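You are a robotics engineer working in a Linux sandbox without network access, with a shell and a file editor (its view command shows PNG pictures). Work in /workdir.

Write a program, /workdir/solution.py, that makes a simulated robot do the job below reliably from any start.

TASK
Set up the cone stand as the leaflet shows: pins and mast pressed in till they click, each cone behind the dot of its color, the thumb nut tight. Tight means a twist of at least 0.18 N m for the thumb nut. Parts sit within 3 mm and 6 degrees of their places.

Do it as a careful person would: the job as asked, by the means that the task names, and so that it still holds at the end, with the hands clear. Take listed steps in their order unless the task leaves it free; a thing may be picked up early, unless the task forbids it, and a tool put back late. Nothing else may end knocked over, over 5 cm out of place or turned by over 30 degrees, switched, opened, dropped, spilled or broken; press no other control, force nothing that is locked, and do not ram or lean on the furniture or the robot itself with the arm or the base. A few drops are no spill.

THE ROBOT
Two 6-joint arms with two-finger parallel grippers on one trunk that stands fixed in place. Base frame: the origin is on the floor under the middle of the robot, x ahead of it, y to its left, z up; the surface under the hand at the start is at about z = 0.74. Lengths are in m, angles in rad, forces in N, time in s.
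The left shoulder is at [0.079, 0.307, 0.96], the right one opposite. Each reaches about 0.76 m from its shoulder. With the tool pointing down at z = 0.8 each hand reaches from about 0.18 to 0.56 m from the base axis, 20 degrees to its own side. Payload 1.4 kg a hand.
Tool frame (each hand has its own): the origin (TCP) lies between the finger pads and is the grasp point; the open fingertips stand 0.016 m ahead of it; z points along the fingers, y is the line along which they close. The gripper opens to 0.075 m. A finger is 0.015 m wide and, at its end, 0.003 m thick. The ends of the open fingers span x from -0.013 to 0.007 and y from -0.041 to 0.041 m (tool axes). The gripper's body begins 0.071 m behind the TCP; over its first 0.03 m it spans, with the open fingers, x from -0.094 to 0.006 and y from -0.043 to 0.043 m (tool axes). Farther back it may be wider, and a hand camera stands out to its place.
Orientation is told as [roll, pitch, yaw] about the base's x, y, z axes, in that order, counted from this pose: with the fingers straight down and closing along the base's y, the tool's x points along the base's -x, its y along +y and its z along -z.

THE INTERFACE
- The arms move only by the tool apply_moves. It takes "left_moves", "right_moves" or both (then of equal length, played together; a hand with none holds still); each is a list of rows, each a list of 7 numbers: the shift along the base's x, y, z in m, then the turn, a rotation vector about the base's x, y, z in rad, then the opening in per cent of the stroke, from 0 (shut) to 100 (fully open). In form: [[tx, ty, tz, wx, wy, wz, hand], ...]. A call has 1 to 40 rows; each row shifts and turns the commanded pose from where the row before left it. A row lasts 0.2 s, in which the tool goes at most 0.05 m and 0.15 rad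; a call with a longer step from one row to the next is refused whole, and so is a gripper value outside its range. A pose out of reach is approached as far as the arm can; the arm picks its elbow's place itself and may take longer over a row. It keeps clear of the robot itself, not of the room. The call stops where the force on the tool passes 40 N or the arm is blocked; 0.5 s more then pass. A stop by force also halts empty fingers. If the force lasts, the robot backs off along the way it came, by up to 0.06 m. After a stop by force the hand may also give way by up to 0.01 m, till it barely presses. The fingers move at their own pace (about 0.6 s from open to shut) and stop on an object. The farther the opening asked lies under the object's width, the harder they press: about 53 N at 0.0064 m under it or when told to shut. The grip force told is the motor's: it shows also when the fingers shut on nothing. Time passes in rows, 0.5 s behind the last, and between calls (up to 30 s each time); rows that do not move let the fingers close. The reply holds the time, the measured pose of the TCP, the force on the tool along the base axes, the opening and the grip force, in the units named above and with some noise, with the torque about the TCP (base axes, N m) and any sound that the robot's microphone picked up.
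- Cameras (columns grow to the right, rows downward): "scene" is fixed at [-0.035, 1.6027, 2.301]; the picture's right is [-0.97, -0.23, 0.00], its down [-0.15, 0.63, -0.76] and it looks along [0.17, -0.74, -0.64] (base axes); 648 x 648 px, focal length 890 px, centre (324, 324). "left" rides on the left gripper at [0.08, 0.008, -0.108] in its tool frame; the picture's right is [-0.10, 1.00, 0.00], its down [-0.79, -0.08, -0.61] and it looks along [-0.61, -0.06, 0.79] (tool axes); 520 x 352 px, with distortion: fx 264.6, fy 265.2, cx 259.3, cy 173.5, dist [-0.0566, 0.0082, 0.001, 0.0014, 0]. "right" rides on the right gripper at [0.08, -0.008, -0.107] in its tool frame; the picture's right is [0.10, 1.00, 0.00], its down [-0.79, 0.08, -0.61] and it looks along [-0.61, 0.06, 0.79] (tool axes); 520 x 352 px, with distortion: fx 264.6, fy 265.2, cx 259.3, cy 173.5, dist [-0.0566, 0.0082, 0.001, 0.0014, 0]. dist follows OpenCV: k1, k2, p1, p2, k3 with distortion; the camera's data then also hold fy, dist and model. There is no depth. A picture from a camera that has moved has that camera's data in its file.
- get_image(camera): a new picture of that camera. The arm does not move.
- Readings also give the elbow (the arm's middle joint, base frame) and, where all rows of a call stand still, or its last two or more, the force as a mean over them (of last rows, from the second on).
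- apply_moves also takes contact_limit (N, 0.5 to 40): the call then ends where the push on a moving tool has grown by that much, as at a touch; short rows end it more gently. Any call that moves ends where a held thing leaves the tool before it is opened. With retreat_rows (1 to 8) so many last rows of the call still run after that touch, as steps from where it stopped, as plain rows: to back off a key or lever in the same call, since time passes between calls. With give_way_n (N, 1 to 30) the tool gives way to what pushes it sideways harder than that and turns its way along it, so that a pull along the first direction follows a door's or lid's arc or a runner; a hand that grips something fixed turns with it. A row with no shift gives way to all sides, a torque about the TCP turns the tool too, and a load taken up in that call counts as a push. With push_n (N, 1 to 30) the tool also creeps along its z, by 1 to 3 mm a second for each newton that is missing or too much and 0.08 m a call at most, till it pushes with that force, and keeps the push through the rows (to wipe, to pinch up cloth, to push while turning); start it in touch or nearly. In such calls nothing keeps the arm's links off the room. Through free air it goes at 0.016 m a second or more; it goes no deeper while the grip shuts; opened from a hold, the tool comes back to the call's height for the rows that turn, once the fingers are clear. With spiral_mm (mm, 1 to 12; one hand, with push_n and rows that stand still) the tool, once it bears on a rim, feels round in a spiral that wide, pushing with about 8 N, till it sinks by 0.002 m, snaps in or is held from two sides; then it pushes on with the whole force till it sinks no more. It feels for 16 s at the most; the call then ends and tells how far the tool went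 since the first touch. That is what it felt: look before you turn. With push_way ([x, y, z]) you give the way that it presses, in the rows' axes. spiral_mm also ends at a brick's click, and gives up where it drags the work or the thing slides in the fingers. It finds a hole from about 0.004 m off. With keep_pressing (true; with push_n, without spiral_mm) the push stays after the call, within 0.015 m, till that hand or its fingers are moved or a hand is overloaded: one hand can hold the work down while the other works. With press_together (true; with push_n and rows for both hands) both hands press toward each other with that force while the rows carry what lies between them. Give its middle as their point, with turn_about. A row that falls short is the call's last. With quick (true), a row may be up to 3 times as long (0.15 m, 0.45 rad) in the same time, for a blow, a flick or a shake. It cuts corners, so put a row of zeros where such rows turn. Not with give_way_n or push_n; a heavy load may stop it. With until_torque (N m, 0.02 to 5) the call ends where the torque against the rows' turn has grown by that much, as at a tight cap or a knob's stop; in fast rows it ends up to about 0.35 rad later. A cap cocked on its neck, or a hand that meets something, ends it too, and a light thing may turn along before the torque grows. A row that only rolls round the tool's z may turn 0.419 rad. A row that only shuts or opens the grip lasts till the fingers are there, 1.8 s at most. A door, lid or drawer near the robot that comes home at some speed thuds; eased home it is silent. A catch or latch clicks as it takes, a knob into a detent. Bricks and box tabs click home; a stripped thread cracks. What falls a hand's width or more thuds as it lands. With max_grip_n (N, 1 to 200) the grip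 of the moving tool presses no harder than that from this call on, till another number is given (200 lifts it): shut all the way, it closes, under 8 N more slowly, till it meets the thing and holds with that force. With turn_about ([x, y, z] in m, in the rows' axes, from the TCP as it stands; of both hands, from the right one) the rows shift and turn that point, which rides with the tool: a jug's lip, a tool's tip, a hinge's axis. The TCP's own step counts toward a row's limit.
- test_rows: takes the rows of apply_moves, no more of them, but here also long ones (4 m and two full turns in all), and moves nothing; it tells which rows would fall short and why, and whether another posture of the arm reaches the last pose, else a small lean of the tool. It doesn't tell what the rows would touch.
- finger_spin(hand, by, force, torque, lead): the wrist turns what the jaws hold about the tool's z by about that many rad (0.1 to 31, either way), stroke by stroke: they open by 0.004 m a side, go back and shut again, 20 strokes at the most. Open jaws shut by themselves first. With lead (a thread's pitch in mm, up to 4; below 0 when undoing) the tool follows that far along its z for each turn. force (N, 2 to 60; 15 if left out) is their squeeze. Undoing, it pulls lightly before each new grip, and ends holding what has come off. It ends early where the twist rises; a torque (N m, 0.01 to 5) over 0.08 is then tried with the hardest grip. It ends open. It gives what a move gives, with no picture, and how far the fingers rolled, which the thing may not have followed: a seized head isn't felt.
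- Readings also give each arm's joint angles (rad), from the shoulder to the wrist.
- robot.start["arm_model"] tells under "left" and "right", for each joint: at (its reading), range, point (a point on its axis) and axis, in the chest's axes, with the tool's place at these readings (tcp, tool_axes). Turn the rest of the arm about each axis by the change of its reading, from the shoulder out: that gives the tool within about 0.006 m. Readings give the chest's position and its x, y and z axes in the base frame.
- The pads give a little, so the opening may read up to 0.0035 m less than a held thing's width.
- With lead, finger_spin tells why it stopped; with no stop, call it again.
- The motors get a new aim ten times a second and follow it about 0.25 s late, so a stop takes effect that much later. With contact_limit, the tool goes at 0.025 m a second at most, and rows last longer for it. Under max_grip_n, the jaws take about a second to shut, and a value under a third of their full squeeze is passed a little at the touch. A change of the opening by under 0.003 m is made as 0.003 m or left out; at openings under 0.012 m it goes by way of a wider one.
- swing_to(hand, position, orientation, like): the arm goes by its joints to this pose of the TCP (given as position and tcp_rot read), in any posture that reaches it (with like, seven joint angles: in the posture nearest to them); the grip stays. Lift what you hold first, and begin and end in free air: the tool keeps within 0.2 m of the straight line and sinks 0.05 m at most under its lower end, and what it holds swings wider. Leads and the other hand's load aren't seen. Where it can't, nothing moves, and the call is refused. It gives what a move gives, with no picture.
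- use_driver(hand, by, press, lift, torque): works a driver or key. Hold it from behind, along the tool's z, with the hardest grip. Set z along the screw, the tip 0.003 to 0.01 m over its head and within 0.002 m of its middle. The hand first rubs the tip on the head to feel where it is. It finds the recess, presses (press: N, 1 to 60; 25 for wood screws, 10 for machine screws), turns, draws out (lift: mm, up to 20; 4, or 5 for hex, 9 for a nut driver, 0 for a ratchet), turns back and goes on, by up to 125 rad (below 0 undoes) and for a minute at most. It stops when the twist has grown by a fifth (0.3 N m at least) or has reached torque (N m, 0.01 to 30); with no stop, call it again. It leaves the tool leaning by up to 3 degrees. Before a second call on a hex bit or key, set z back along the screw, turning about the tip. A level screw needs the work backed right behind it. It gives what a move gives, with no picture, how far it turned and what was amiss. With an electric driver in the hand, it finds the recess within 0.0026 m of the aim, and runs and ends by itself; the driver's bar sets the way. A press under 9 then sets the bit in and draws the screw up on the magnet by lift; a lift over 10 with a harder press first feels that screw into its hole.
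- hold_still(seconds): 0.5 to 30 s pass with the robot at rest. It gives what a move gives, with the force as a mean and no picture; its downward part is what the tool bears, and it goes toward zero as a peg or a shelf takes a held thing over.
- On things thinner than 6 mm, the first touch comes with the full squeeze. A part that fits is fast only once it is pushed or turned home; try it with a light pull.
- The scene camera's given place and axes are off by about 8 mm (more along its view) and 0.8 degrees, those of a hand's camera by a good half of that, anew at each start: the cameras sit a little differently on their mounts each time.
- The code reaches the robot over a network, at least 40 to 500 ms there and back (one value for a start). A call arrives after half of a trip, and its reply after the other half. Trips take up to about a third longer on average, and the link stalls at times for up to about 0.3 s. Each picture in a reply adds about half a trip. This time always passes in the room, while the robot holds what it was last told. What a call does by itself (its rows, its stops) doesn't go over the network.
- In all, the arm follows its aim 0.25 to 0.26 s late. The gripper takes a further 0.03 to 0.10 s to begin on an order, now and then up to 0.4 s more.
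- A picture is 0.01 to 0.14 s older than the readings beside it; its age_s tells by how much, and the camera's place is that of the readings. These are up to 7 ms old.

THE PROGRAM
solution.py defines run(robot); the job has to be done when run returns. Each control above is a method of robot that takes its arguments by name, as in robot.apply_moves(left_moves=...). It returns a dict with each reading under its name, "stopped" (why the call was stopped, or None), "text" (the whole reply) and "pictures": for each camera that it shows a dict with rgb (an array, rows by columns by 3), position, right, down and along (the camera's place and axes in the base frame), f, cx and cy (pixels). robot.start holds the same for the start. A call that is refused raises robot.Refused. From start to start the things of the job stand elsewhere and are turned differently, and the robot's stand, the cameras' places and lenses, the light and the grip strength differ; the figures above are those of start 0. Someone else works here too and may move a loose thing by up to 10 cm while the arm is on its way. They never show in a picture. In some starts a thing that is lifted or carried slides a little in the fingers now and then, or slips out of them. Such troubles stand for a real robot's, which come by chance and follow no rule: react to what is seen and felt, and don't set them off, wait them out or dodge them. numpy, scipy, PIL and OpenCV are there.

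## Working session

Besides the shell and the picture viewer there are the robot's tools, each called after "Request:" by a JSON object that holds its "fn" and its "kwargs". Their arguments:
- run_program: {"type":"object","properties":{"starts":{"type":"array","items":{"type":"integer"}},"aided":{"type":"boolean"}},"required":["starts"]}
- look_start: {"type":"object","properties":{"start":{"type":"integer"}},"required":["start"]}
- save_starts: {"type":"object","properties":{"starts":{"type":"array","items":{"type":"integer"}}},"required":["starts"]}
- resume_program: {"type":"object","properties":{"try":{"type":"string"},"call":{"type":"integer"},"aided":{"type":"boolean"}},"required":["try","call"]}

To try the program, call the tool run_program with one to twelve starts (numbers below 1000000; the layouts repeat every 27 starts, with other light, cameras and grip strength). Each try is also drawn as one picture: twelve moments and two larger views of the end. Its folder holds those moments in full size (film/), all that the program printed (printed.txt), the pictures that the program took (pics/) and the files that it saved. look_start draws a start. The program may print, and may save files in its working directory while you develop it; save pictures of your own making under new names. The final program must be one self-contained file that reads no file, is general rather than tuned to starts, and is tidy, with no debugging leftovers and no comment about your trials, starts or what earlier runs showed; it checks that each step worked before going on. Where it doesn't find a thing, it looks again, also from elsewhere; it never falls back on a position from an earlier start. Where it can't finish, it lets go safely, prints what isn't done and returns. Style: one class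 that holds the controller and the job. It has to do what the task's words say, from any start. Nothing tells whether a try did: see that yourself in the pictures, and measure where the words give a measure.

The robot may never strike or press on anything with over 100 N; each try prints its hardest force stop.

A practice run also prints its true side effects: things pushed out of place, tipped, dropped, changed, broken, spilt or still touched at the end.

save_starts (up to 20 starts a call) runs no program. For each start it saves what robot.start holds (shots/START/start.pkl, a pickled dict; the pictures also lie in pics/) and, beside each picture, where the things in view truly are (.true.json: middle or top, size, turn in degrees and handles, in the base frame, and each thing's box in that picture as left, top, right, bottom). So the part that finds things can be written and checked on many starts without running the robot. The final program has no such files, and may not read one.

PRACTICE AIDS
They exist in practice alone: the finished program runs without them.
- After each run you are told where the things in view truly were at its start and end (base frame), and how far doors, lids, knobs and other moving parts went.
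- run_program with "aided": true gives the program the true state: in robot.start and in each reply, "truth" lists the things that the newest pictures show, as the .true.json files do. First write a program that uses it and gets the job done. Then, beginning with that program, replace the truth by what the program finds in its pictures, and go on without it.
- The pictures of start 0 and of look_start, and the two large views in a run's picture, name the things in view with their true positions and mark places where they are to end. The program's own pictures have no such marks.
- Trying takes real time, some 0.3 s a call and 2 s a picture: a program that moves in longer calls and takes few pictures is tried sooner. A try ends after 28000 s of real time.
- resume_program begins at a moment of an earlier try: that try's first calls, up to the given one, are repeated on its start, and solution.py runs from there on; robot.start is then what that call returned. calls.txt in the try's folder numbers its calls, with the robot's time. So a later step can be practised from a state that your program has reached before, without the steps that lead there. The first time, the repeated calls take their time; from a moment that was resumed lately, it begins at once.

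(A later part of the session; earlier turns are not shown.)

```bash
cd /workdir && cat dev.py && cat x11.py
```

```text
import pickle, time, traceback, os, sys
np.set_printoptions(precision=1, suppress=True, linewidth=250)
RESUME = {}; STOP = None; LIMIT = 3200; MAX_TROUBLES = 12
class Logged:
    def __init__(s, robot): s.r = robot; s.start = robot.start; s.Refused = robot.Refused; s.n = 0; s.first = 0; s.truth = robot.start.get('truth'); s.t = 0; s.calls = []; s.out = open('log.txt', 'w', buffering=1)
    def say(s, *a): print(f'[{s.n} t{s.t:.0f}]', *a, file=s.out)
    def __getattr__(s, name):
        def call(**k):
            s.n += 1
            if s.t > LIMIT: raise Stop
            r = getattr(s.r, name)(**k)
            if r.get('truth'): s.truth = r['truth']
            s.t = r.get('time_s', s.t)
            extra = [l for l in r['text'].split('\n') if l and not l.startswith(('time_s', 'left_', 'right_', 'chest', 'stops so far')) and 'joints allow' not in l]
            if extra and name != 'get_image': s.say('   >>', ' | '.join(extra)[:300])
            s.calls.append((s.n, name, {a: b for a, b in r.items() if a.startswith(('left_', 'right_', 'time'))}))
            return r
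        return call
def show(f): return 'None' if f is None else f'{place_of(f)*1000} yaw {heading(f)/DEG:.1f} tilt {tilt_of(f)/DEG:.1f}'
KINDS = {'spool pin': 'pin', 'square mast': 'mast', 'cone holder': 'holder', 'thread guide bar': 'bar', 'thumb nut': 'nut'}
class Stop(BaseException): pass
class Dev(ConeStand):
    def __init__(s, robot):
        s.shots = []; s.jpegs = []; s.tag = ''; s.resumed = False; s.troubles = []; s.count = 0; s.bt = None
        if len(robot.start.get('pictures', ())) == 3: super().__init__(Logged(robot))
        else:
            s.robot = Logged(robot); t = round(robot.start['time_s'], 1)
            path = min(RESUME, key=lambda p: abs(s.load(p)['time'] - t)); s.__dict__.update(s.load(path)); s.robot.n = s.robot.first = s.calls; s.resumed = True
    def load(s, path):
        class U(pickle.Unpickler):
            def find_class(u, m, n): return Part if n == 'Part' else super().find_class(m, n)
        return U(open(path, 'rb')).load()
    def note(s, *a): s.robot.say(*a)
    def state_copy(s): return [dict(kind=p.kind, colour=p.colour, frame=p.frame, seat=p.seat, parent=p.parent and s.parts.index(p.parent), hand=p.hand and p.hand.name, grip=p.grip, hold=p.hold, doubt=p.doubt, done=p.done, place=next((k for k, q in enumerate(s.places) if q is p.place), None)) for p in s.parts]
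    def look(s, hand):
        shot = super().look(hand); o = s.other(hand)
        s.shots.append(dict(n=s.robot.n, file=s.robot.n + 1 - s.robot.first, tag=sys._getframe(1).f_code.co_name + ' ' + s.tag, hand=hand.name, q=hand.q, opening=hand.opening, state=s.state.copy(), mount=hand.mount, mounts=[h.mount for h in s.hands], camera=shot.camera,
            tool=s.tool(hand), other=s.tool(o), oq=o.q, oo=o.opening, f=shot.focal, c=shot.centre, lens=shot.lens, truth=s.robot.truth, parts=s.state_copy(), cream=hand.cream))
        s.jpegs.append(cv2.imencode('.jpg', shot.rgb[..., ::-1], [cv2.IMWRITE_JPEG_QUALITY, 96, cv2.IMWRITE_JPEG_SAMPLING_FACTOR, cv2.IMWRITE_JPEG_SAMPLING_FACTOR_444])[1])
        b = [t for t in s.robot.truth or () if 'stand base' in t['name']]
        if b: s.bt = shift(*b[0]['centre'][:2], TABLE) @ spin((b[0]['yaw'] + 90) * DEG)
        return shot
    def error(s, part):
        if not s.robot.truth or s.bt is None or part.frame is None: return ''
        mid = carry(s.bt @ inverse(s.base.frame) @ part.frame, UP * SHAPES[part.kind][-1][-1] * MM / 2)
        c = [t for t in s.robot.truth if ('cone' if t['name'].endswith('thread cone') else KINDS.get(t['name'])) == part.kind]
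        if not c: return ''
        t = min(c, key=lambda t: norm(mid - t['centre']))
        return f"ERR {(mid - t['centre']) * 1000} tilt {tilt_of(part.frame)/DEG:.1f}/{t['tilt']}"
    def survey(s):
        if s.resumed: return
        s.tag = 'survey'; super().survey(); s.note('base', show(s.base.frame), s.colours)
        for p in s.parts: s.note(' ', p.kind, p.colour or '', show(p.frame))
    def persist(s, step, *a):
        if s.places: s.count += 1; s.checkpoint(f'{s.count:02d}_' + (s.unfitted()[0].kind if s.unfitted() else 'end'))
        if STOP and STOP(s, a): raise Stop
        def logged(*a):
            try: return step(*a)
            except Exception as e:
                s.note('TROUBLE', repr(e), [f'{f.name}:{f.lineno}' for f in traceback.extract_tb(e.__traceback__)][1:]); s.troubles.append(e)
                if len(s.troubles) >= MAX_TROUBLES: raise Stop
                raise
        return super().persist(logged, *a)
    def recover(s):
        s.note('recover'); s.tag = 'recover'
        try: super().recover()
        except Exception as e:
            s.note('TROUBLE', repr(e), [f'{f.name}:{f.lineno}' for f in traceback.extract_tb(e.__traceback__)][1:]); raise
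    def grasp(s, plan):
        s.tag = plan.part.kind; w = plan.way
        s.note('GRASP', plan.part.kind, plan.part.colour or '', plan.hand.name, f'az {w.azimuth/DEG:.0f} lean {w.lean/DEG:.0f} follow {w.follow} roll {w.roll/DEG:.0f} past {w.past*1000:.0f} ease {plan.ease:.2f}', show(plan.part.frame))
        g = super().grasp(plan); s.note(f'  shut {plan.hand.opening*1000:.1f}'); return g
    def fit_resting(s, part, shots, reach):
        fit = super().fit_resting(part, shots, reach)
        if s.tag != 'survey' and sys._getframe(1).f_code.co_name != 'confirm':
            s.note('  fit', sys._getframe(2).f_code.co_name, part.kind, fit and f'{fit.share:.2f} d {(place_of(fit.frame) - place_of(part.frame)) * 1000} z {fit.frame[2,3]*1000:.1f} tilt {tilt_of(fit.frame)/DEG:.1f}')
        return fit
    def deliver(s, part, place):
        s.note('DELIVER', part.kind, place.parent and place.parent.kind, show(place_frame(place))); s.place = place; super().deliver(part, place)
    def scrub(s, part, goal, force):
        super().scrub(part, goal, force); f = s.tool(part.hand) @ part.grip
        s.note(f'  press scrub {force:.1f} at', (place_of(f) - place_of(place_frame(s.place))) * 1000, 'rot', gap(goal @ part.grip, f)[3:] / DEG)
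    def measure(s, part, place=None, lookouts=(), most=1):
        super().measure(part, place, lookouts, most)
        if place: s.note('    at', gap(place_frame(s.place), part.frame)[:3] * 1000, s.error(part))
    def press(s, part, goal, forces, wiggle=0.0, quick=False):
        hand = part.hand
        try: return super().press(part, goal, forces, wiggle, quick)
        finally:
            f = s.tool(hand) @ part.grip; g = gap(goal @ part.grip, f)
            s.note(f'  press {max(forces):.0f} w{wiggle:.1f} aim {((goal @ part.grip)[2,3] - place_frame(s.place)[2,3])*1000:.1f} at', (place_of(f) - place_of(place_frame(s.place))) * 1000, 'rot', g[3:] / DEG, 'F', hand.force)
    def lookouts(s, part, place, seated):
        o = super().lookouts(part, place, seated); w = s.other(part.hand)
        s.note('  lookouts', [(place_of(t @ w.mount) - carry(place_frame(place), UP * place.entry)) * 1000 for t in o[0]], round(o[1], 2)); return o
    def confirm(s, part, hand):
        super().confirm(part, hand); s.note('  placed', part.done, s.error(part))
    def refit(s, part):
        s.note('REFIT', part.kind); s.place = part.place; super().refit(part)
    def softness(s, *a):
        v = super().softness(*a)
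        if sys._getframe(1).f_code.co_name == 'press_home': s.note(f'  softness {v*1000:.1f}')
        return v
    def pull_base(s, goal):
        s.note('PULL', show(s.base.frame), '->', show(goal)); ok = super().pull_base(goal); s.note('  base', ok, show(s.base.frame)); return ok
    def checkpoint(s, name):
        s.calls = s.robot.n; s.time = s.robot.t
        d = {k: v for k, v in s.__dict__.items() if k not in ('robot', 'shots', 'resumed', 'jpegs')}; samples = [h.sample for h in s.hands]
        for h in s.hands: h.sample = Record(camera=h.sample.camera, hidden=h.sample.hidden, focal=h.sample.focal, centre=h.sample.centre, lens=h.sample.lens)
        open(f'cp_{name}.pkl', 'wb').write(dumps(d)); s.note('checkpoint', name, 'call', s.robot.n, f'cpu {time.process_time():.0f}')
    def save(s):
        pickle.dump(dict(shots=s.shots, calls=s.robot.calls), open('log.pkl', 'wb'))
        for k in range(0, len(s.jpegs), 200): pickle.dump(s.jpegs[k:k + 200], open(f'jpegs{k // 200}.pkl', 'wb'))
import types
sys.modules['partmod'] = types.ModuleType('partmod'); sys.modules['partmod'].Part = Part; Part.__module__ = 'partmod'
dumps = pickle.dumps
def run(robot):
    s = Dev(robot)
    try: s.run()
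    except Stop: pass
    except Exception as e: print('CRASH', repr(e)); s.note('CRASH', traceback.format_exc())
    finally: s.save()

# the bar is tipped onto its edge and its back, and then has to be righted
LIMIT = 1500; MAX_TROUBLES = 8; ATTEMPTS = 4
class Tipper(Dev):
    goal = None
    def spare_places(s, part, keep_out=()):
        if s.goal is None or part is not s.bar: return super().spare_places(part, keep_out)
        posture = shift(z=0.016) @ about_y(s.goal * DEG) @ shift(z=-0.008)
        return [new_place('bar', None, seat) for yaw in range(0, 360, 45) for seat in s.free_seats(part, spin(yaw * DEG) @ posture, keep_out)[:5]]
    def inspect(s, part):
        s.note('INSPECT', part.kind, show(part.frame), s.error(part))
        ok = super().inspect(part); s.note('  inspected', ok, show(part.frame), s.error(part)); return ok
def run(robot):
    s = Tipper(robot)
    try:
        s.survey(); bar = s.bar; back = False
        for k in range(7):
            def step():
                s.find_lost(); t = tilt_of(bar.frame) / DEG
                s.goal = None if back or k > 3 else 63 if t < 50 else 140
                if s.goal is None and t < 50: raise Stop
                if bar.hand: s.deliver(bar, s.spare_place(bar)); s.find_lost(); return
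                plan = s.spare_plan(bar, []); s.least = BARELY; plan = plan or s.spare_plan(bar, []); s.least = ROOMY
                if plan is None: print('no plan from', round(t)); raise Stop
                s.take(plan); s.deliver(bar, plan.place); s.find_lost()
                print(f'from {t:.0f} via {tilt_of(plan.place.seat)/DEG:.0f} ease {plan.ease:.2f}:', s.error(bar))
            s.persist(step); back |= tilt_of(bar.frame) > 135 * DEG
    except Stop: pass
    except Exception as e: print('CRASH', repr(e)); s.note('CRASH', traceback.format_exc())
    finally: s.save()
```

```bash
cd /workdir && cat src/g_job.py
```

```text
    # ---- taking a part

    def grasp(self, plan):
        """Closes the fingers on a part, which they follow by sight on their way in; returns its grip."""
        part, hand, spec = plan.part, plan.hand, GRIPS[plan.part.kind]
        self.failures.append((hand, self.grasp_pose(part, plan.way)))
        self.park(self.other(hand))
        self.open_to(hand, part.wide)
        self.travel(hand, self.grasp_pose(part, plan.way) @ shift(z=-0.09))
        seen = False
        for back in (0.04, 0.0):
            seen |= self.sight(plan, 0.012)
            if not seen and back == 0:
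                raise RuntimeError(f'the {part.kind} does not show ahead of the fingers')
            self.slide(hand, self.grasp_pose(part, plan.way) @ shift(z=-back))
        self.sight(plan, 0.005)
        for _ in range(2):
            goal = self.grasp_pose(part, plan.way)
            if norm(place_of(goal) - place_of(self.tool(hand))) > 2 * MM:
                self.follow(hand, [self.joints_for(hand, goal)] * 2)
        grip = inverse(self.tool(hand)) @ part.frame
        miss = carry(grip, UP * spec.height) - carry(inverse(goal) @ part.frame, UP * spec.height)
        if abs(miss[1]) > (part.wide - spec.width) / 2 - MM or norm(miss) > 0.012:
            raise RuntimeError(f'the fingers did not get round the {part.kind}')
        self.shut(hand, spec.force)
        if not 0.65 * spec.width < hand.opening < spec.width + 0.007:
            self.open_to(hand, max(part.wide, hand.opening + 0.01))
            self.back_off(hand)
            if part.parent is None:
                self.forget(part)
            raise RuntimeError(f'the fingers did not close on the {part.kind}')
        self.failures.pop()
        return grip

    def hold(self, plan):
        self.note_grip(plan.part, plan.hand, self.grasp(plan))
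        plan.part.origin = self.tool(plan.hand)

    @staticmethod
    def note_grip(part, hand, grip):
        """Notes that a hand has closed on a part, which had that pose in the tool's frame."""
        part.grip = part.hold = between_pads(part, grip)
        part.holds = [part.hold, shift(y=-carry(grip, UP * GRIPS[part.kind].height)[1]) @ grip]
        part.hand, hand.load, part.doubt = hand, part, None

    def take(self, plan):
        """Lifts a part clear of where it stands, and measures how it lies in the fingers."""
        part, hand, lift = plan.part, plan.hand, GRIPS[plan.part.kind].lift
        if plan.ease == 0:
            self.forget(part)
            raise RuntimeError(f'there is no way to take the {part.kind}')
        self.hold(plan)
        part.moves += 1
        start, low, self.clicked = self.tool(hand), part.frame[2, 3], False
        if part.parent is self.rack and not self.draw_out(part, start, (SUNK[part.kind, 'rack'] - 5) * MM):
            self.bear(hand, start, place_of(part.grip), [0 * UP] * 3)
            self.release(part)
            raise RuntimeError(f'the {part.kind} sticks in the rack')
        part.parent = None
        self.slide(hand, shift(z=lift) @ start, 0.007)
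        self.measure(part)
        risen = part.frame[2, 3] - low
        if risen < lift - 7 * MM:
            self.slide(hand, shift(z=lift - risen) @ self.tool(hand), 0.007)

    def draw_out(self, part, start, rise):
        """Draws a part up in short steps, so that the rack stays down if it sticks; tells whether it came."""
        hand, stalls, point = part.hand, 0, place_of(part.grip)
        while stalls < 5:
            before = self.tool(hand)[2, 3] - start[2, 3]
            if before > rise:
                return True
            self.bear(hand, shift(z=before + 0.009) @ start, point, [0.3 * stalls * UP] * (5 if stalls else 2), 0.8 * stalls)
            stalls += self.tool(hand)[2, 3] - start[2, 3] < before + 0.003
            self.note('    draw', stalls, (place_of(self.tool(hand)) - place_of(start)) * 1000, turn_of(self.tool(hand) @ inverse(start)) / DEG)
        return False

    def sight(self, plan, reach):
        """Makes sure by a picture that the part has not moved and the grasp has room; tells whether the part shows."""
        part, shot = plan.part, self.look(plan.hand)
        loose = part.parent in (None, self.rack)
        base = None if loose else self.see_base(shot)
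        self.check_surroundings(shot)
        there = base is not None or self.relocate(part, shot, reach)
        if base is not None:
            part.frame = base @ inverse(self.base.frame) @ part.frame
        if there is False and (loose or reach > 0.01):
            if loose:
                self.forget(part)
            raise RuntimeError(f'the {part.kind} is not where it was')
        sunk = TABLE - part.frame[2, 3]
        if there and sunk > 0 and not lies(part.frame):    # far out, the calibration has the arm too low
            self.reckon_higher(plan.hand, plan.hand.rise + sunk)
            self.put(part, shift(z=sunk) @ part.frame)
        if reach > 0.01 and self.taking(plan.hand, part, plan.way, *self.surroundings(part), BARELY) == 0:
            raise RuntimeError(f'there is no room to take the {part.kind} that way')
        return bool(there)

    def turn_over(self, bar):
        """Hands the bar, which lay on its back, to the other hand, which takes it from its upper side."""
        giver, taker, spec = bar.hand, self.other(bar.hand), GRIPS['bar']
        held = bar.grip @ bar.rolled(math.pi)
        frame, grip = self.meeting(giver, held)
        self.park(taker)
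        self.travel(giver, frame @ inverse(held))
        self.open_to(taker, OFFER_WIDE)
        frame = self.tool(giver) @ held
        self.travel(taker, frame @ inverse(grip) @ shift(z=-0.08))
        for back, reach in ((0.04, 0.02), (0.0, 0.008), (0.0, 0.004)):
            frame = self.see_offered(taker, frame, reach)
            self.slide(taker, frame @ inverse(grip) @ shift(z=-back))
        grip = inverse(self.tool(taker)) @ frame
        self.shut(taker, spec.force)
        self.note(f'  took over {taker.opening*1000:.1f}', show(grip))
        if abs(taker.opening - spec.width) > 3 * MM:
            raise RuntimeError('the fingers did not close on the bar')
        self.open_to(giver, OFFER_WIDE)
        giver.load, bar.origin = None, bar.origin @ bar.grip @ inverse(grip)
        self.note_grip(bar, taker, grip)
        self.back_off(giver, 0.07)

    # ---- setting a part down

    def deliver(self, part, place):
        """Carries a held part to its place, fits it there and lets go."""
        hand = part.hand
        self.park(self.other(hand))
        angle = self.best_turn(part, place)
        hovers = [self.seated(part, place, angle, place.entry + rise) for rise in (0.035, 0.022, HOVER)]
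        self.travel(hand, next((tool for tool in hovers if joint_room(self.joints(hand, tool)) > 0.04), hovers[-1]))
        self.insert(part, place, angle)
        self.finish(part, place, firm=False)

    def best_turn(self, part, place):
        """The angle at which a held part goes to its place with the most room and in the best view."""
        eases, turns = self.settings(part.hand, part, part.grip, place), []
        low, high = self.widest_stroke(eases) if part is self.nut else (0, 0)
        if high > low:
            return (low + high) / 2 * DEG
        for angle in sorted(eases, key=eases.get, reverse=True):
            if eases[angle] > 0.75 * max(eases.values()) and all(abs(wrap(angle - other, 360)) > 40 for other in turns):
                turns.append(angle)
        if len(turns) < 2 or not place.lookouts:
            return max(eases, key=eases.get) * DEG
        return DEG * max(turns[:3], key=lambda angle: eases[angle] + self.lookouts(
            part, place, self.seated(part, place, angle * DEG))[1])

    def refit(self, part):
        """Takes a firm hold of a part that is in its place but not yet home, and brings it home."""
        place = part.place
        if part.refits >= 4:
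            raise RuntimeError(f'the {part.kind} does not go home')
        self.hold(self.firm_plan(part))
        part.refits += 1
        if part is self.nut:    # should it need another hold, that is to be a different one
            self.failures.append((part.hand, self.tool(part.hand)))
        if not place.free:
            self.insert(part, place, min(np.multiply(GRIPS[part.kind].turns, DEG),
                                         key=lambda angle: abs(wrap(angle - self.angle(part, place)))))
        self.finish(part, place, firm=True)

    @staticmethod
    def seated(part, place, angle, height=0.0, peck=(0, 0, 0)):
        """The tool's pose with a held part turned by an angle, at a height above its seat."""
        return shift(*peck[:2], height) @ place_frame(place) @ spin(angle + peck[2]) @ inverse(part.grip)

    def height(self, part, place):
        """How far a held part is above its seat."""
        return (self.tool(part.hand) @ part.grip)[2, 3] - place_frame(place)[2, 3]

    def angle(self, part, place):
        """How far a held part is turned against its seat."""
        return heading(inverse(place_frame(place)) @ self.tool(part.hand) @ part.grip)

    def astray(self, part, place):
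        """Whether a held part is too far to the side to be in its place."""
        return norm((self.tool(part.hand) @ part.grip)[:2, 3] - place_frame(place)[:2, 3]) > 2 * MM + 2 * place.slack

    def insert(self, part, place, angle):
        """Lines a held part up with its place and lowers it, again and again till it is in."""
        part.place = part.parent = None
        lookouts, _ = self.lookouts(part, place, self.seated(part, place, angle))
        self.measure(part, place, lookouts)
        for attempt, peck in enumerate(PECKS):
            if attempt % 3 == 0 or self.astray(part, place):
                self.line_up(part, place, angle, peck, lookouts)
            elif self.height(part, place) > place.entry - 4 * MM:
                self.hover(part, place, angle, peck)
            self.work_down(part, place, self.seated(part, place, angle, 0.0, peck))
            if place.parent is None:
                return
            self.measure(part, place, lookouts)
            if self.clicked or self.height(part, place) < place.deep and not self.astray(part, place):
                part.place = None if place.parent is self.rack else place
                return
        raise RuntimeError(f'the {part.kind} does not go in')

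    def misfit(self, part, place, angle, peck):
        """How far a held part is from hovering just above where it will touch; up to 1 is near enough."""
        miss = gap(self.seated(part, place, angle, place.entry + 3 * MM, peck) @ part.grip, self.tool(part.hand) @ part.grip)
        return max(norm(miss[:2]) / place.slack, abs(miss[2]) / (3 * MM), norm(miss[3:]) / (1.5 * DEG))

    def hover(self, part, place, angle, peck):
        """Brings a held part, by the readings, to just above where it will touch."""
        hand, wanted = part.hand, self.seated(part, place, angle, place.entry + 3 * MM, peck)
        if norm(gap(wanted, self.tool(hand))[:2]) > 0.03 and self.height(part, place) > place.entry:
            self.travel(hand, shift(z=HOVER) @ wanted)
        for again in range(4):
            self.stroke(hand, wanted)
            self.note('    stroke', gap(wanted @ part.grip, self.tool(hand) @ part.grip) * ((1000,) * 3 + (57,) * 3), 'sag', hand.sag * 1000, 'lag', hand.lag * 1000)
            if self.misfit(part, place, angle, peck) < 1 + again / 4:
                return

    def line_up(self, part, place, angle, peck, lookouts):
        """Brings a held part, by sight, to just above where it will touch."""
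        for attempt in range(4):
            self.hover(part, place, angle, peck)
            self.measure(part, place, lookouts, 2)
            if self.misfit(part, place, angle, peck) < 1.8 + attempt / 3:
                return

    def work_down(self, part, place, goal):
        """Lowers a part as far as it goes, shaking or scrubbing it where it sticks."""
        stalls = 0
        for _ in range(20):
            before = self.height(part, place)
            inside = before < place.entry - 0.005
            aim = max(before - (0.025 if inside and place.slack > 0.8 * MM else 0.008), place.free - 3 * MM)
            if inside and stalls % 2:
                self.scrub(part, shift(z=aim) @ goal, 0.7 * (stalls - 1))
            else:
                self.press(part, shift(z=aim) @ goal, [1.5 * stalls] * (6 if stalls else 3), 0.8 * stalls)
            now = self.height(part, place)
            stalls = 0 if now < (before + aim) / 2 - MM else stalls + 1
            if now < place.free + 0.5 * MM or stalls > (1 if now > place.entry - 3 * MM else 3) or (
                    stalls and self.astray(part, place)):
                return

    def press(self, part, goal, forces, wiggle=0.0, quick=False):
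        """Pushes a held part down, with one force a row."""
        return self.bear(part.hand, goal, place_of(part.grip), [-UP * force for force in forces], wiggle, quick)

    def scrub(self, part, goal, force):
        """Presses a held part lightly down while the hand twists it to and fro and bears round its sides."""
        hand, frame, path, pushes = part.hand, goal @ part.grip, [], []
        for k in range(1, 17):
            side = 1.3 * math.sin(math.pi * k / 16) * np.array([math.cos(1.2 * k), math.sin(1.2 * k), 0])
            path.append(self.joints_for(hand, frame @ spin(4.5 * DEG * math.sin(math.pi * k / 4)) @ inverse(part.grip)))
            pushes.append(lead_for(hand.side, path[-1], place_of(frame), side - UP * force))
        self.follow(hand, path, pushes)

    def finish(self, part, place, firm):
        """Fastens a part that is in, lets go and checks it.  Only a firm hold is strained to its limit."""
        hand = part.hand
        if part.place is not None and part.kind == self.unfitted()[0].kind:
            part.done = not place.free or (self.screw_down if part is self.nut else self.press_home)(part, place, firm)
        self.release(part, place)
        self.confirm(part, hand)

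    def press_home(self, part, place, firm):
        """Presses harder and harder, and tells whether the part has clicked home."""
        goal = self.seated(part, place, self.angle(part, place))
        most = (0.26 if firm else 0.19) / self.softness(part.hand, goal, place_of(place_frame(place)))
        for peak in (15, 21, 27, 32, 37, 42):
            if peak > most or self.clicked:
                break
            if self.press(part, goal, peak * PULSE, quick=peak > 25) == OUT_OF_REACH:
                self.failures.append((part.hand, goal))
                break
        if firm and not self.clicked:
            self.measure(part, place, self.lookouts(part, place, goal)[0])
            return part.refits > 2 and abs(self.height(part, place)) < 1.5 * MM
        return self.clicked

    def screw_down(self, nut, place, firm):
        """Turns the nut clockwise, stroke by stroke, till it stands fast from the start of a stroke."""
        hand, spec, force, resisted = nut.hand, GRIPS['nut'], GRIPS['nut'].force, False
        low, high = np.multiply(self.widest_stroke(self.settings(hand, nut, nut.grip, place)), DEG)
        if high - low < (10 if firm else 85) * DEG:
            return False
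        middle, marks = (low + high) / 2, np.linspace(high - 15 * DEG, low, math.ceil((high - low) / (40 * DEG) + 0.6))
        at = middle + wrap(self.angle(nut, place) - middle)
        height = nut.seat[2, 3] - place.seat[2, 3] if firm else place.free
        nut.grip = pose(UP * spec.ahead, nut.grip[:3, :3]) @ shift(z=-spec.height)

        def astray():
            return norm(gap(self.seated(nut, place, at, max(height, NUT_CLEAR)), self.tool(hand))[:3])

        def swing(end, push=None):
            """Turns the hand about the stud, clear of the bar; returns the twist that it reads at the end."""
            nonlocal at
            if hand.adrift or astray() > 0.01:
                raise RuntimeError('the hand has strayed from the nut')
            tools = [self.seated(nut, place, angle, max(height, NUT_CLEAR))
                     for angle in np.linspace(at, end, int(abs(end - at) / 0.135) + 2)]
            path, stud = [self.joints_for(hand, tool) for tool in tools[1:] + tools[-1:]], place_of(place_frame(place))
            self.follow(hand, path, None if push is None else [lead_for(hand.side, q, stud, -UP * push) for q in path])
            lag = turn_of(self.tool(hand) @ inverse(tools[-1]))[2]
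            self.note(f'    swing {at/DEG:.0f}->{end/DEG:.0f} h {height*1000:.1f} Tz {hand.torque[2]:.2f} lag {lag:.3f} open {hand.opening*1000:.1f} F {force:.0f}', (place_of(self.tool(hand)) - place_of(tools[-1])) * 1000)
            at = end
            return (hand.torque[2] + lag * JOINT_STIFFNESS[5]) / 2

        def go_back():
            self.open_to(hand, spec.width + 0.013)
            for _ in range(3):
                swing(high)
                if astray() < 2.5 * MM:
                    break

        self.park(self.other(hand))
        self.lodge(nut, place, height)
        go_back()
        idle = {mark: swing(mark, 0.0) for mark in marks}
        for stroke in range(int(10 * 2 * math.pi / (high - low)) + 10):
            go_back()
            self.shut(hand, force)
            for mark in marks if height < 1.3 * PITCH or resisted or stroke == 0 else marks[-1:]:
                fall = PITCH * (at - mark) / (2 * math.pi)
                twist = swing(mark, 3.0 if height > place.free - PITCH else 0.0) - idle[mark]
                if twist > STIFF:
                    break
                height = max(0.0, height - fall)
                self.lodge(nut, place, height)
            if resisted and twist > TIGHT and mark == marks[0]:
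                return True
            resisted = twist > STIFF
            if height < PITCH or resisted:    # the grip is made as hard as the twist needs, and no harder
                force = max(36, min(60, force * (1.2 if (resisted or height == 0) and twist < 1.2 * TIGHT else 1)))
        return False

    def release(self, part, place=None):
        """Lets go of a part at a place, or where it sits, and backs off."""
        hand, place = part.hand, place or part.place or new_place(part.kind, part.parent, part.seat)
        rest = self.height(part, place) if part.parent is None else part.seat[2, 3] - place.seat[2, 3]
        self.open_to(hand, max(hand.opening, GRIPS[part.kind].width) + 0.014)
        part.hand = hand.load = None
        self.lodge(part, place, np.clip(rest, 0, place.free) * (not part.done))
        self.back_off(hand)

    def confirm(self, part, hand):
        """Checks by sight that a part has stayed where it was put."""
        shots = [self.look(hand)]
        if part.place is None:
            tipped = part is self.bar and tilt_of(part.frame) > 30 * DEG
            if tipped or not self.relocate(part, shots[0], 0.008):
                self.forget(part)
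            return
        shots.append(self.look(self.other(hand)))
        for shot in shots:
            self.see_base(shot)
        for shot in shots:
            self.mark_gripper(shot)
        fit = self.fit_against_stand(part, part.frame, spread(MM, MM, 3 * MM, 0.02, 0.02, 0.04), shots, outline_of(part))
        self.note('confirm', part.kind, np.round(fit.shares, 2).tolist(), fit.step * ((1000,) * 3 + (57,) * 3))
        if max(fit.shares) < 0.35 and not self.relocate(part, shots[0], 0.008):
            self.forget(part)
            raise RuntimeError(f'the {part.kind} has not stayed in its place')
        unsure = fit.step[2] > 2.2 * MM or part is self.nut and max(fit.shares) < 0.5
        if part.done and part.kind not in RACK_SEATS and unsure and part.refits < 2 + (part is self.nut):
            part.done = False
            self.lodge(part, part.place, max(0.0, fit.step[2]))

    # ---- bringing the base within reach

    def base_goal(self):
        """Where the base can be pulled to, between the trays and on the table; None if it may stay."""
        start = self.base.frame
        rim = frame_lines(0 * UP, *BASE_HALF, (16, 8))[:, :3]
        trays = cv2.dilate(np.uint8(self.tray), square(7))
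        near = self.depth - 0.7 * max(0.0, -0.06 - start[1, 3])    # the left arm has to reach its socket
        for pull in np.arange(start[0, 3] - near, 0.039, -0.005):
            for side in (0.0, 0.007, -0.007, 0.014, -0.014, 0.021, -0.021):
                goal = shift(-pull, side) @ start
                swept = np.vstack([carry(shift(-pull * share, side * share) @ start, rim) for share in (0.4, 0.7, 1)])
                front = carry(goal, line((-0.048, -0.13, 0), (-0.048, 0.13, 0), 20)[:, :3])
                if not on_map(trays, swept).any() and on_map(self.bare, front).mean() > 0.8:
                    return goal
        return None

    def bring_base_near(self):
        """Pulls the base toward the robot if the arms could not reach over its mast."""
        while self.pulls < PULLS and (goal := self.base_goal()) is not None:
            swept = [block(frame, *BASE_HALF, 0.0, TABLE, TABLE + 0.1)
                     for frame in (goal, shift(*(place_of(goal) + place_of(self.base.frame)) / 2) @ spin(heading(goal)))]
            loose = [part for part in self.parts if part.kind in ('holder', 'cone', 'bar', 'nut') and not part.place
                     and clearance(balls_at(part.frame, BALLS[part.kind]), swept) < 0.008]
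            if loose:
                plan = self.spare_plan(loose[0], [], swept)
                if plan is None:
                    self.pulls += 1
                    return
                self.take(plan)
                self.deliver(plan.part, plan.place)
                self.find_lost()
            elif not self.pull_base(goal):
                return

    def pull_base(self, goal):
        """Pulls the base toward a goal by its socket, its mast or a pin; tells whether a hand could reach one."""
        whole, plans = place_of(goal) - place_of(self.base.frame), []
        for handle in [self.socket] * (not self.mast.place) + self.fixtures(('pin', 'mast')):
            most = min(1.0, 0.06 / norm(whole)) if handle.kind == 'pin' else 1.0    # a pull off the middle turns it
            for share, ((name, *_), (ease, way)) in itertools.product((most, most / 2), self.takings(handle).items()):
                hand, move = self.hands[name == 'right'], pose(share * whole)
                if ease > 0 and joint_room(self.joints(hand, move @ self.grasp_pose(handle, way))) > 0.05:
                    plans.append(Record(part=handle, hand=hand, way=way, move=move,
                                        ease=ease * share - 3 * abs(handle.seat[1, 3])))
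        if not plans:
            return False
        plan = max(plans, key=lambda plan: plan.ease)
        hand, before = plan.hand, self.base.frame
        self.grasp(plan)
        self.pulls += 1
        if norm(gap(before, self.base.frame)[:2]) < 0.01:
            start = self.tool(hand)
            self.drag(hand, plan.move @ start)
            self.state[-3:-1] += (place_of(self.tool(hand)) - place_of(start))[:2]
            self.put(self.base, on_table(*self.state[-3:]))
        self.open_to(hand, plan.part.wide)
        self.back_off(hand, 0.06)
        self.seek_base(hand)
        return True

    def drag(self, hand, goal):
        """Takes the tool to a pose level with it, by tugs as hard as what it holds needs."""
        force, way = 10.0, unit((place_of(goal) - place_of(self.tool(hand))) * (1, 1, 0))
        for _ in range(16):
            rest = (place_of(goal) - place_of(self.tool(hand))) @ way
            if rest < 0.008 or force > 30:
                return
            step = min(rest, 0.024)
            self.bear(hand, pose((step - rest) * way) @ goal, 0 * UP, np.outer(PULSE, force * way))
            moved = rest - (place_of(goal) - place_of(self.tool(hand))) @ way
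            self.note(f'    drag {force:.0f} rest {rest*1000:.1f} moved {moved*1000:.1f}', gap(goal, self.tool(hand)) * ((1000,) * 3 + (57,) * 3), hand.force)
            force += max(0.0, 4 * (0.8 - moved / step))

    # ---- the job

    def all_places(self):
        places = [new_place('mast', self.base, pose(SOCKET - UP * 0.024), 24, 5, 15, 2, 0.6),
                  new_place('bar', self.mast, shift(z=0.162), 28, 0, 2.8, 2, 0.6),
                  new_place('nut', self.bar, shift(z=0.016), 12, 6.5, 9.2, 1, 0.6)]
        for hole, colour in zip(HOLES, self.colours):
            places += [new_place('pin', self.base, pose(hole - UP * 0.012), 12, 4, 8, 1, 0.6),
                       new_place('holder', self.base, pose(hole), 70, 0, 3, 1, 1.0),
                       new_place('cone', self.base, pose(hole + UP * 0.0035), 66, 0, 3, 1, 1.5, colour)]
        return places

    def free_places(self, kind):
        return [place for place in self.places
                if place.kind == kind and all(part.place is not place for part in self.parts)]

    def unfitted(self):
        """The parts that are not yet home, in the leaflet's order."""
        return [part for kind in ORDER for part in self.parts if part.kind == kind and not part.done]

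    def fit_next(self):
        """Fits one more part, or moves one to where it can be taken better."""
        self.find_lost()
        kind, self.least = self.unfitted()[0].kind, ROOMY
        parts, places = [part for part in self.unfitted() if part.kind == kind], self.free_places(kind)
        held = next((hand.load for hand in self.hands if hand.load), None)
        if held is None:
            self.bring_base_near()
            for part in parts:
                if part.place:
                    self.refit(part)
                    return
            plan = self.best_move(parts, places)
            if plan.ease == 0:
                self.least = BARELY
                plan = self.best_move(parts, places)
            behind = carry(inverse(self.base.frame), plan.part.middle)[0] - BASE_HALF[0]
            if plan.ease == 0 and plan.part.fallen and 0 < behind < 0.04:    # the base is to make room
                self.depth, self.pulls = self.base.frame[0, 3] - 0.042, PULLS - 2
            self.take(plan)
            held, places = plan.part, [plan.place]
        elif held is self.mast:
            places = self.free_places('mast')
        if held is self.bar and held.moves > 1 and not held.overturned and self.shows_back(held):
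            self.turn_over(held)
            places = []
        options = [(max(self.settings(held.hand, held, held.grip, place).values()), place) for place in places
                   if place.kind == held.kind and (place.parent is None or place.colour == held.colour)]
        ease, place = max(options, key=lambda option: option[0], default=(0, None))
        self.deliver(held, place if ease > 0 else self.spare_place(held))

    def check_hold(self, hand):
        """Raises if the hand's load has left the fingers."""
        part = hand.load
        if part is not None and hand.order == 0 and hand.opening < 0.6 * GRIPS[part.kind].width:
            if part.place or part.parent:
                self.release(part)
            else:
                part.frame, part.hand, hand.load = self.tool(hand) @ part.grip, None, None
                self.forget(part)
            raise RuntimeError(f'the {part.kind} has left the fingers')

    def recover(self):
        """Frees both hands from whatever they touch, and looks for the base."""
        for hand in sorted(self.hands, key=lambda hand: hand.load is not None):
            self.stay(hand, 2)
            self.check_hold(hand)
            if hand.load and (hand.load.place or hand.load.parent):
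                self.release(hand.load)
            tool, room_at = self.tool(hand), self.gauge(hand)
            if hand.load is not None:
                ways = [shift(z=rise) @ tool for rise in (0.08, 0.05, 0.03)]
            else:
                self.open_to(hand, max(hand.opening + 0.012, 0.02))
                ways = [tool @ shift(z=-back) for back in (0.06, 0.03)]
            ways = [way for way in ways if joint_room(q := self.joints(hand, way)) > 0.02 and room_at(q) > room_at(hand.q)]
            if ways and room_at(hand.q) < 0.02:
                self.slide(hand, ways[0], 0.007)
            if hand.load is None:
                self.park(hand)
        self.seek_base(min(self.hands, key=lambda hand: hand.load is not None))

    def persist(self, step):
        """Does a step; if it fails, recovers and does it again."""
        for attempt in range(ATTEMPTS):
            try:
                if attempt:
                    self.recover()
                return step()
            except Exception as trouble:
                print(f'Trouble: {trouble}.')
        raise RuntimeError('a step keeps failing')

    def let_go(self):
        """Sets down what is held and takes both hands clear."""
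        for hand in self.hands:
            if hand.load is not None:
                self.deliver(hand.load, self.spare_place(hand.load))
        for hand in self.hands:
            self.park(hand)

    def run(self):
        try:
            self.persist(self.survey)
            for _ in range(40):
                if self.unfitted():
                    self.persist(self.fit_next)
        except RuntimeError as trouble:
            print(f'Giving up: {trouble}.')
        try:
            self.persist(self.let_go)
        except RuntimeError:
            print('The hands could not be cleared.')
        missing = [part.kind for part in self.unfitted()]
        print('Not fitted: ' + ', '.join(missing) if missing else 'The cone stand is set up.')


def run(robot):
    ConeStand(robot).run()
```

```bash
cd /workdir && cat src/f_plan.py
```

```text
    # ---- planning a grasp

    def grasp_pose(self, part, way):
        """The tool's pose for taking a part.

        A way gives the hand's azimuth in the part's frame, its lean, its roll, the share of the part's
        tilt that it follows, and how far past the part's middle it grips.
        """
        spec, stance = GRIPS[part.kind], part.frame @ part.stance
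        tipped, tilt = np.cross(UP, stance[:3, 2]), tilt_of(stance)
        level = turn(-unit(tipped) * tilt * (1 - way.follow * (tilt > 5 * DEG)))
        frame = pose(carry(stance @ spin(way.azimuth), (way.past, 0, spec.height)), level @ stance[:3, :3])
        tool = frame @ spin(way.azimuth) @ about_x(way.roll) @ hand_pose((0, 0, 0), 0, way.lean) @ shift(z=-spec.ahead)
        tips = balls_at(tool, hand_balls(part.wide)[:FINGER_BALLS])
        up, low = frame[:3, 2], TABLE + 2 * MM
        if part.fallen:
            up, low = UP, min(self.ground(place_of(frame)), frame[2, 3] - FALLEN_SECTIONS[part.kind][1] * MM)
        return pose(up * max(0.0, low - (tips[:, 2] - tips[:, 3]).min())) @ tool

    def ease(self, hand, tools, opening, others, own, least=None):
        """Up to 1: how much room the joints and the hand have at all of some poses; 0 if too little.

        Only the gripper's body has to keep clear of the blocks called own.
        """
        poses, least = [], least or self.least
        for tool in tools:
            poses.append(self.joints(hand, tool))
            if joint_room(poses[-1]) < 0.25 * least:
                return 0.0
        worst = 1.0
        for q in poses:
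            balls = self.balls(hand, q, opening, False)
            worst = min(worst, joint_room(q) / 0.2, clearance(balls, others) / 0.015,
                        clearance(balls[FINGER_BALLS:], own) / 0.015)
            if balls[0, 0] < 0.33:    # the robot keeps off its own body by its readings
                worst = min(worst, clearance(balls_at(forward(hand.side, q)[0], hand_balls(opening)), TRUNK) / 0.015 - 0.33)
            if worst < least:
                return 0.0
        return worst * (1 - 0.04 * abs(poses[0][5]) - 0.1 * abs(poses[0][4] - math.pi / 2))

    def surroundings(self, part, place=None):
        """The blocks of other things, and those of a part and of what it sits in or goes into."""
        parent = part.parent if place is None else place.parent
        spot = (part.frame if place is None else place_frame(place))[:2, 3]
        near = [p for p in self.parts if p is part or p.frame is not None and parent is not None and (
            p is self.base is parent or p.kind != 'rack' and norm(p.frame[:2, 3] - spot) < 0.01)]
        if place is None and parent is None and self.ground(carry(part.frame, UP * GRIPS[part.kind].height)) > RIM:
            near.append(self.base)
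        own = [piece for p in near if p is not part or place is None for piece in blocks_of(p)]
        return np.array(self.blocks(near)), np.array([floor(TRAY - 0.004)] + self.rims + own)

    def taking(self, hand, part, way, others, own, least=None):
        """The ease of a grasp; it is less near a tray's rim, out of the camera's sight, or like one that failed."""
        spec, tool = GRIPS[part.kind], self.grasp_pose(part, way)
        tools = [tool, shift(z=spec.lift) @ tool, tool @ shift(z=-0.045), tool @ shift(z=-0.09)]
        raised = (tool[2, 3] - carry(part.frame, UP * spec.height)[2]) * part.fallen
        ease = 0.0 if raised > 0.011 else self.ease(hand, tools, part.wide, others, own, least) * (1 - 10 * raised)
        if ease == 0:
            return ease
        if tool[2, 3] < RIM + 0.04:
            tips = np.vstack([balls_at(tool, hand_balls(width)[:FINGER_BALLS]) for width in (part.wide, spec.width)])
            ease *= np.clip(0.6 + clearance(tips, self.rims) / 0.01, 0.25, 1)
        for start, loss in ((tools[2], 0.8), (tools[3], 0.4)) if tool[0, 3] < 0.3 else ():
            if clearance(np.linspace([*place_of(start @ hand.mount), 0], [*place_of(tool), 0], 16), TRUNK) < 0.003:
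                ease *= loss
        misses = [gap(failed, tool) for other, failed in self.failures if other is hand]
        return ease * 0.3 ** sum(norm(miss[:3]) < 0.02 and norm(miss[3:]) < 12 * DEG for miss in misses)

    def styles(self, part, fetching):
        """Each hand's name with each lean and offset that it may hold a part with."""
        grips = [(lean, 0) for lean in GRIPS[part.kind].leans] + FETCHING.get(part.kind, []) * fetching
        if part.fallen:
            grips = [(lean, 0) for lean in RIGHTING + LEVEL * fetching]
        return [(hand.name, *grip) for hand in self.hands for grip in grips]

    def takings(self, part, fetching=False):
        """For each style: the ease of the best way to take a part, and that way."""
        spec, blocks, tilt, found = GRIPS[part.kind], self.surroundings(part), tilt_of(part.frame @ part.stance), {}
        fits = [(1, 0)] + [(0.5, 0), (0, 0)] * (tilt > 5 * DEG and not part.fallen)
        fits += [(1, roll) for roll in (-9, 9, -17, 17) + (-24, 24) * fetching if part.parent is None]
        for name, lean, past in self.styles(part, fetching):
            hand, best = self.hands[name == 'right'], (0.0, None)
            for follow, roll in fits:
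                worth = 1 - (abs(roll) + (1 - follow) * tilt / DEG) / 30
                for azimuth in spec.azimuths if worth > best[0] else ():
                    way = Record(azimuth=azimuth * DEG, lean=lean * DEG, follow=follow, roll=roll * DEG, past=past * MM)
                    best = max(best, (worth * self.taking(hand, part, way, *blocks), way), key=lambda pair: pair[0])
            found[name, lean, past] = best
        return found

    def settings(self, hand, part, grip, place):
        """The ease of setting a part down at a place, for each turn about the place's z."""
        spec, blocks, eases = GRIPS[part.kind], self.surroundings(part, place), {}
        for angle in spec.turns:
            tool = place_frame(place) @ spin(angle * DEG) @ inverse(grip)
            tools = [tool, shift(z=place.entry + HOVER) @ tool, tool @ shift(z=-0.05)]
            askew = abs(tool[2, 1]) > (0.15 if lies(place.seat) else 0.85)
            eases[angle] = 0.0 if askew else self.ease(hand, tools, spec.width + 0.014, *blocks)
        return eases

    @staticmethod
    def widest_stroke(eases):
        """The longest run of turns (degrees, lowest and highest) that are all easy."""
        runs = [list(run) for easy, run in itertools.groupby(range(-360, 360, 15), lambda a: eases[a % 360] > 0.35)
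                if easy]
        longest = max(runs, key=len, default=[0])
        return longest[0], longest[-1]

    def leaving(self, part, place):
        """A function that tells, for a style, the ease of the best way to set a part down at a place."""
        return functools.lru_cache(None)(lambda name, *grip: max(
            self.settings(self.hands[name == 'right'], part, plain_grip(part, *grip), place).values()))

    def softness(self, hand, tool, point):
        """How far the command has to lead for each newton that a point is pressed down with."""
        q = self.joints_for(hand, tool)
        pressing = q + lead_for(hand.side, q, point, -UP)
        return norm(place_of(forward(hand.side, pressing)[0]) - place_of(forward(hand.side, q)[0]))

    def firm_plan(self, part):
        """The grasp of a part in its place that presses it best, or turns it farthest at a stroke."""
        plans = []
        for (name, lean, _), (ease, way) in self.takings(part).items():
            hand = self.hands[name == 'right']
            if ease > 0 and part is self.nut:
                low, high = self.widest_stroke(self.settings(hand, part, plain_grip(part, lean), part.place))
                middle = Record(azimuth=(low + high) / 2 * DEG, lean=lean * DEG, follow=1, roll=0, past=0)
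                way = middle if self.taking(hand, part, middle, *self.surroundings(part)) else way
                ease = min(ease, 0.5) * min(high - low, 165) / 165 * (1 - 0.012 * lean)
            elif ease > 0:
                ease = min(ease, 0.5) * MM / self.softness(hand, self.grasp_pose(part, way), place_of(part.frame))
            plans.append(Record(part=part, hand=hand, way=way, ease=ease))
        best = max(plans, key=lambda plan: plan.ease)
        if best.ease == 0:
            raise RuntimeError(f'there is no way to fasten the {part.kind}')
        return best

    def pair_up(self, part, place, takings, leaving):
        """The best plan that takes a part to a place; its ease is 0 if there is none."""
        def ease(style):
            _, lean, past = style
            upright = max(0.4, 1 - 0.012 * abs(lean - GRIPS[part.kind].leans[0]))
            central = 0.85 - abs(past) / (18 + 2.5 * SHAPES[part.kind][0][1]) if past else 1
            return takings[style][0] and min(takings[style][0], leaving(*style)) * upright * central

        style = max(takings, key=ease)
        return Record(part=part, place=place, hand=self.hands[style[0] == 'right'], way=takings[style][1], ease=ease(style))

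    def next_plan(self, parts, places):
        """Shares places out among parts and chooses what to do first: far places before near ones."""
        takings = [self.takings(part) for part in parts]
        leavings = [self.leaving(parts[0], place) for place in places]
        table = [[self.pair_up(part, place, taking, leaving) for place, leaving in zip(places, leavings)]
                 for part, taking in zip(parts, takings)]
        choices = [[row[k] for row, k in zip(table, order)] for order in itertools.permutations(range(len(places)))]
        plans = max((plans for plans in choices if all(p.part.colour == p.place.colour for p in plans)),
                    key=lambda plans: sum(math.log(plan.ease + 0.01) for plan in plans))
        return max(plans, key=lambda plan: (
            min(plan.ease, 0.4), round(norm(place_of(place_frame(plan.place)) - shoulder(plan.hand.side)), 2),
            plan.ease))

    def spare_places(self, part, keep_out=()):
        """Places on the ground where a part can be set down: standing, lying as it fell, or tipped to right itself."""
        seats = [] if part.kind in RACK_SEATS or part.overturned else self.free_seats(part, np.eye(4), keep_out)[:20]
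        for yaw in (0, 90, 180, 270) if lies(part.frame) else ():
            seats += self.free_seats(part, spin(yaw * DEG) @ FALLEN.get(part.kind, TIPPED), keep_out)[:5]
        return [new_place(part.kind, None, seat) for seat in seats]

    def free_seats(self, part, posture, keep_out):
        """Poses on free, level ground for a part in a posture, the best first."""
        half = abs(carry(posture, HULLS[part.kind]))[:, :2].max(0) + 0.012 * part.overturned
        reach = np.int32(np.minimum(half + 0.008, 0.75 * half + 0.015) / CELL) * 2 + 1
        blocks, spots = np.array(self.clutter + self.part_blocks([part]) + list(keep_out)), []
        for ground, height in ((self.bare, TABLE), (self.tray, TRAY)):
            level = cv2.erode(np.uint8(ground), np.ones(reach, np.uint8))[::3, ::3] > 0
            for x, y in CELLS[::3, ::3][level]:
                away = math.hypot(x - 0.06, abs(y) - 0.3)
                if 0.24 < away < 0.55:
                    room = clearance(balls_at(shift(x, y, height) @ posture, BALLS[part.kind]), blocks)
                    if room > 0.012:
                        spots.append((abs(away - 0.36) + 0.25 * abs(y) + 0.2 * norm(part.frame[:2, 3] - (x, y))
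                                      - 4 * min(room, 0.045), x, y, height))
        chosen = []
        for _, *spot in sorted(spots):
            if all(math.dist(spot, other) > 0.045 for other in chosen):
                chosen.append(spot)
        return [shift(*spot) @ posture for spot in chosen]

    def spare_place(self, part):
        """Where a held part can be put down for now; as a last resort, just where it was taken."""
        places = self.rack_places(part) + self.spare_places(part) + [new_place(part.kind, None, part.origin @ part.grip)]
        for self.least, place in itertools.product((ROOMY, BARELY), places):
            if max(self.settings(part.hand, part, part.grip, place).values()) > 0:
                return place
        raise RuntimeError(f'there is no place to put the {part.kind} down')

    def spare_plan(self, part, places, keep_out=()):
        """A plan that sets a part down on the ground, from where it can reach one of its places; or None."""
        takings = {style: taking for style, taking in self.takings(part, True).items() if taking[0] > 0}
        onward = [self.leaving(part, place) for place in places]
        origin, best = part.frame, None
        for place in self.spare_places(part, keep_out) if takings else ():
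            plan = self.pair_up(part, place, takings, self.leaving(part, place))
            if plan.ease > (best.ease if best else 0) and places and not part.overturned:
                part.frame = place.seat
                again = self.takings(part)
                plan.ease = min(plan.ease, max(self.pair_up(part, None, again, leaving).ease for leaving in onward))
                part.frame = origin
            if best is None or plan.ease > best.ease:
                best = plan
            if best.ease > 0.55:
                break
        return best if best and best.ease > 0 else None

    def clearing_plan(self, part):
        """A plan that takes away what keeps the hands from a part, or None.  The mast waits in its socket."""
        near = [other for other in self.parts if other is not part and other.kind in ORDER[1:] and not other.place
                and other.moves < 3 and norm(other.frame[:2, 3] - part.frame[:2, 3]) < 0.25]
        for other in sorted(near, key=lambda other: norm(other.frame[:2, 3] - part.frame[:2, 3])):
            frame, other.frame = other.frame, None
            helps = any(ease for ease, _ in self.takings(part, True).values())
            other.frame = frame
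            if helps:
                plan = (self.next_plan([other], self.free_places('mast')) if other is self.mast
                        else self.spare_plan(other, [], [block(part.frame, 0, 0, 0.14, TABLE, TABLE + 0.1)]))
                if plan and plan.ease > 0:
                    return plan
        return None

    def meeting(self, giver, held):
        """Where a hand holds out the bar, which it has with some grip, and the grip that the other takes it with."""
        taker, wide = self.other(giver), hand_balls(OFFER_WIDE)

        def ease(option):
            frame, grip = option
            tools = frame @ inverse(held), frame @ inverse(grip)
            return min(joint_room(self.joints(giver, tools[0])) / 0.3, joint_room(self.joints(taker, tools[1])) / 0.3,
                       apart(balls_at(tools[0], wide), balls_at(tools[1], wide)) / 0.02, 1.0)

        frames = [shift(0.42, 0, 1.12) @ spin(yaw * DEG) @ about_y(roll * DEG) for yaw in (90, 270) for roll in (90, -90)]
        grips = [plain_grip(self.bar, 23, past) @ spin(angle) for past in (0, 45, -45) for angle in (0, math.pi)]
        return max(itertools.product(frames, grips), key=ease)

    def best_move(self, parts, places):
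        """The plan for the next of some parts, or for a move that makes it easier."""
        plan = self.next_plan(parts, places)
        if plan.ease < 0.35 and plan.part.moves < 2 or plan.ease == 0 and plan.part.moves < 9:
            spare = self.spare_plan(plan.part, [place for place in places if place.colour == plan.part.colour])
            if spare and spare.ease > 1.4 * plan.ease:
                return spare
        return plan if plan.ease > 0 else self.clearing_plan(plan.part) or plan
```

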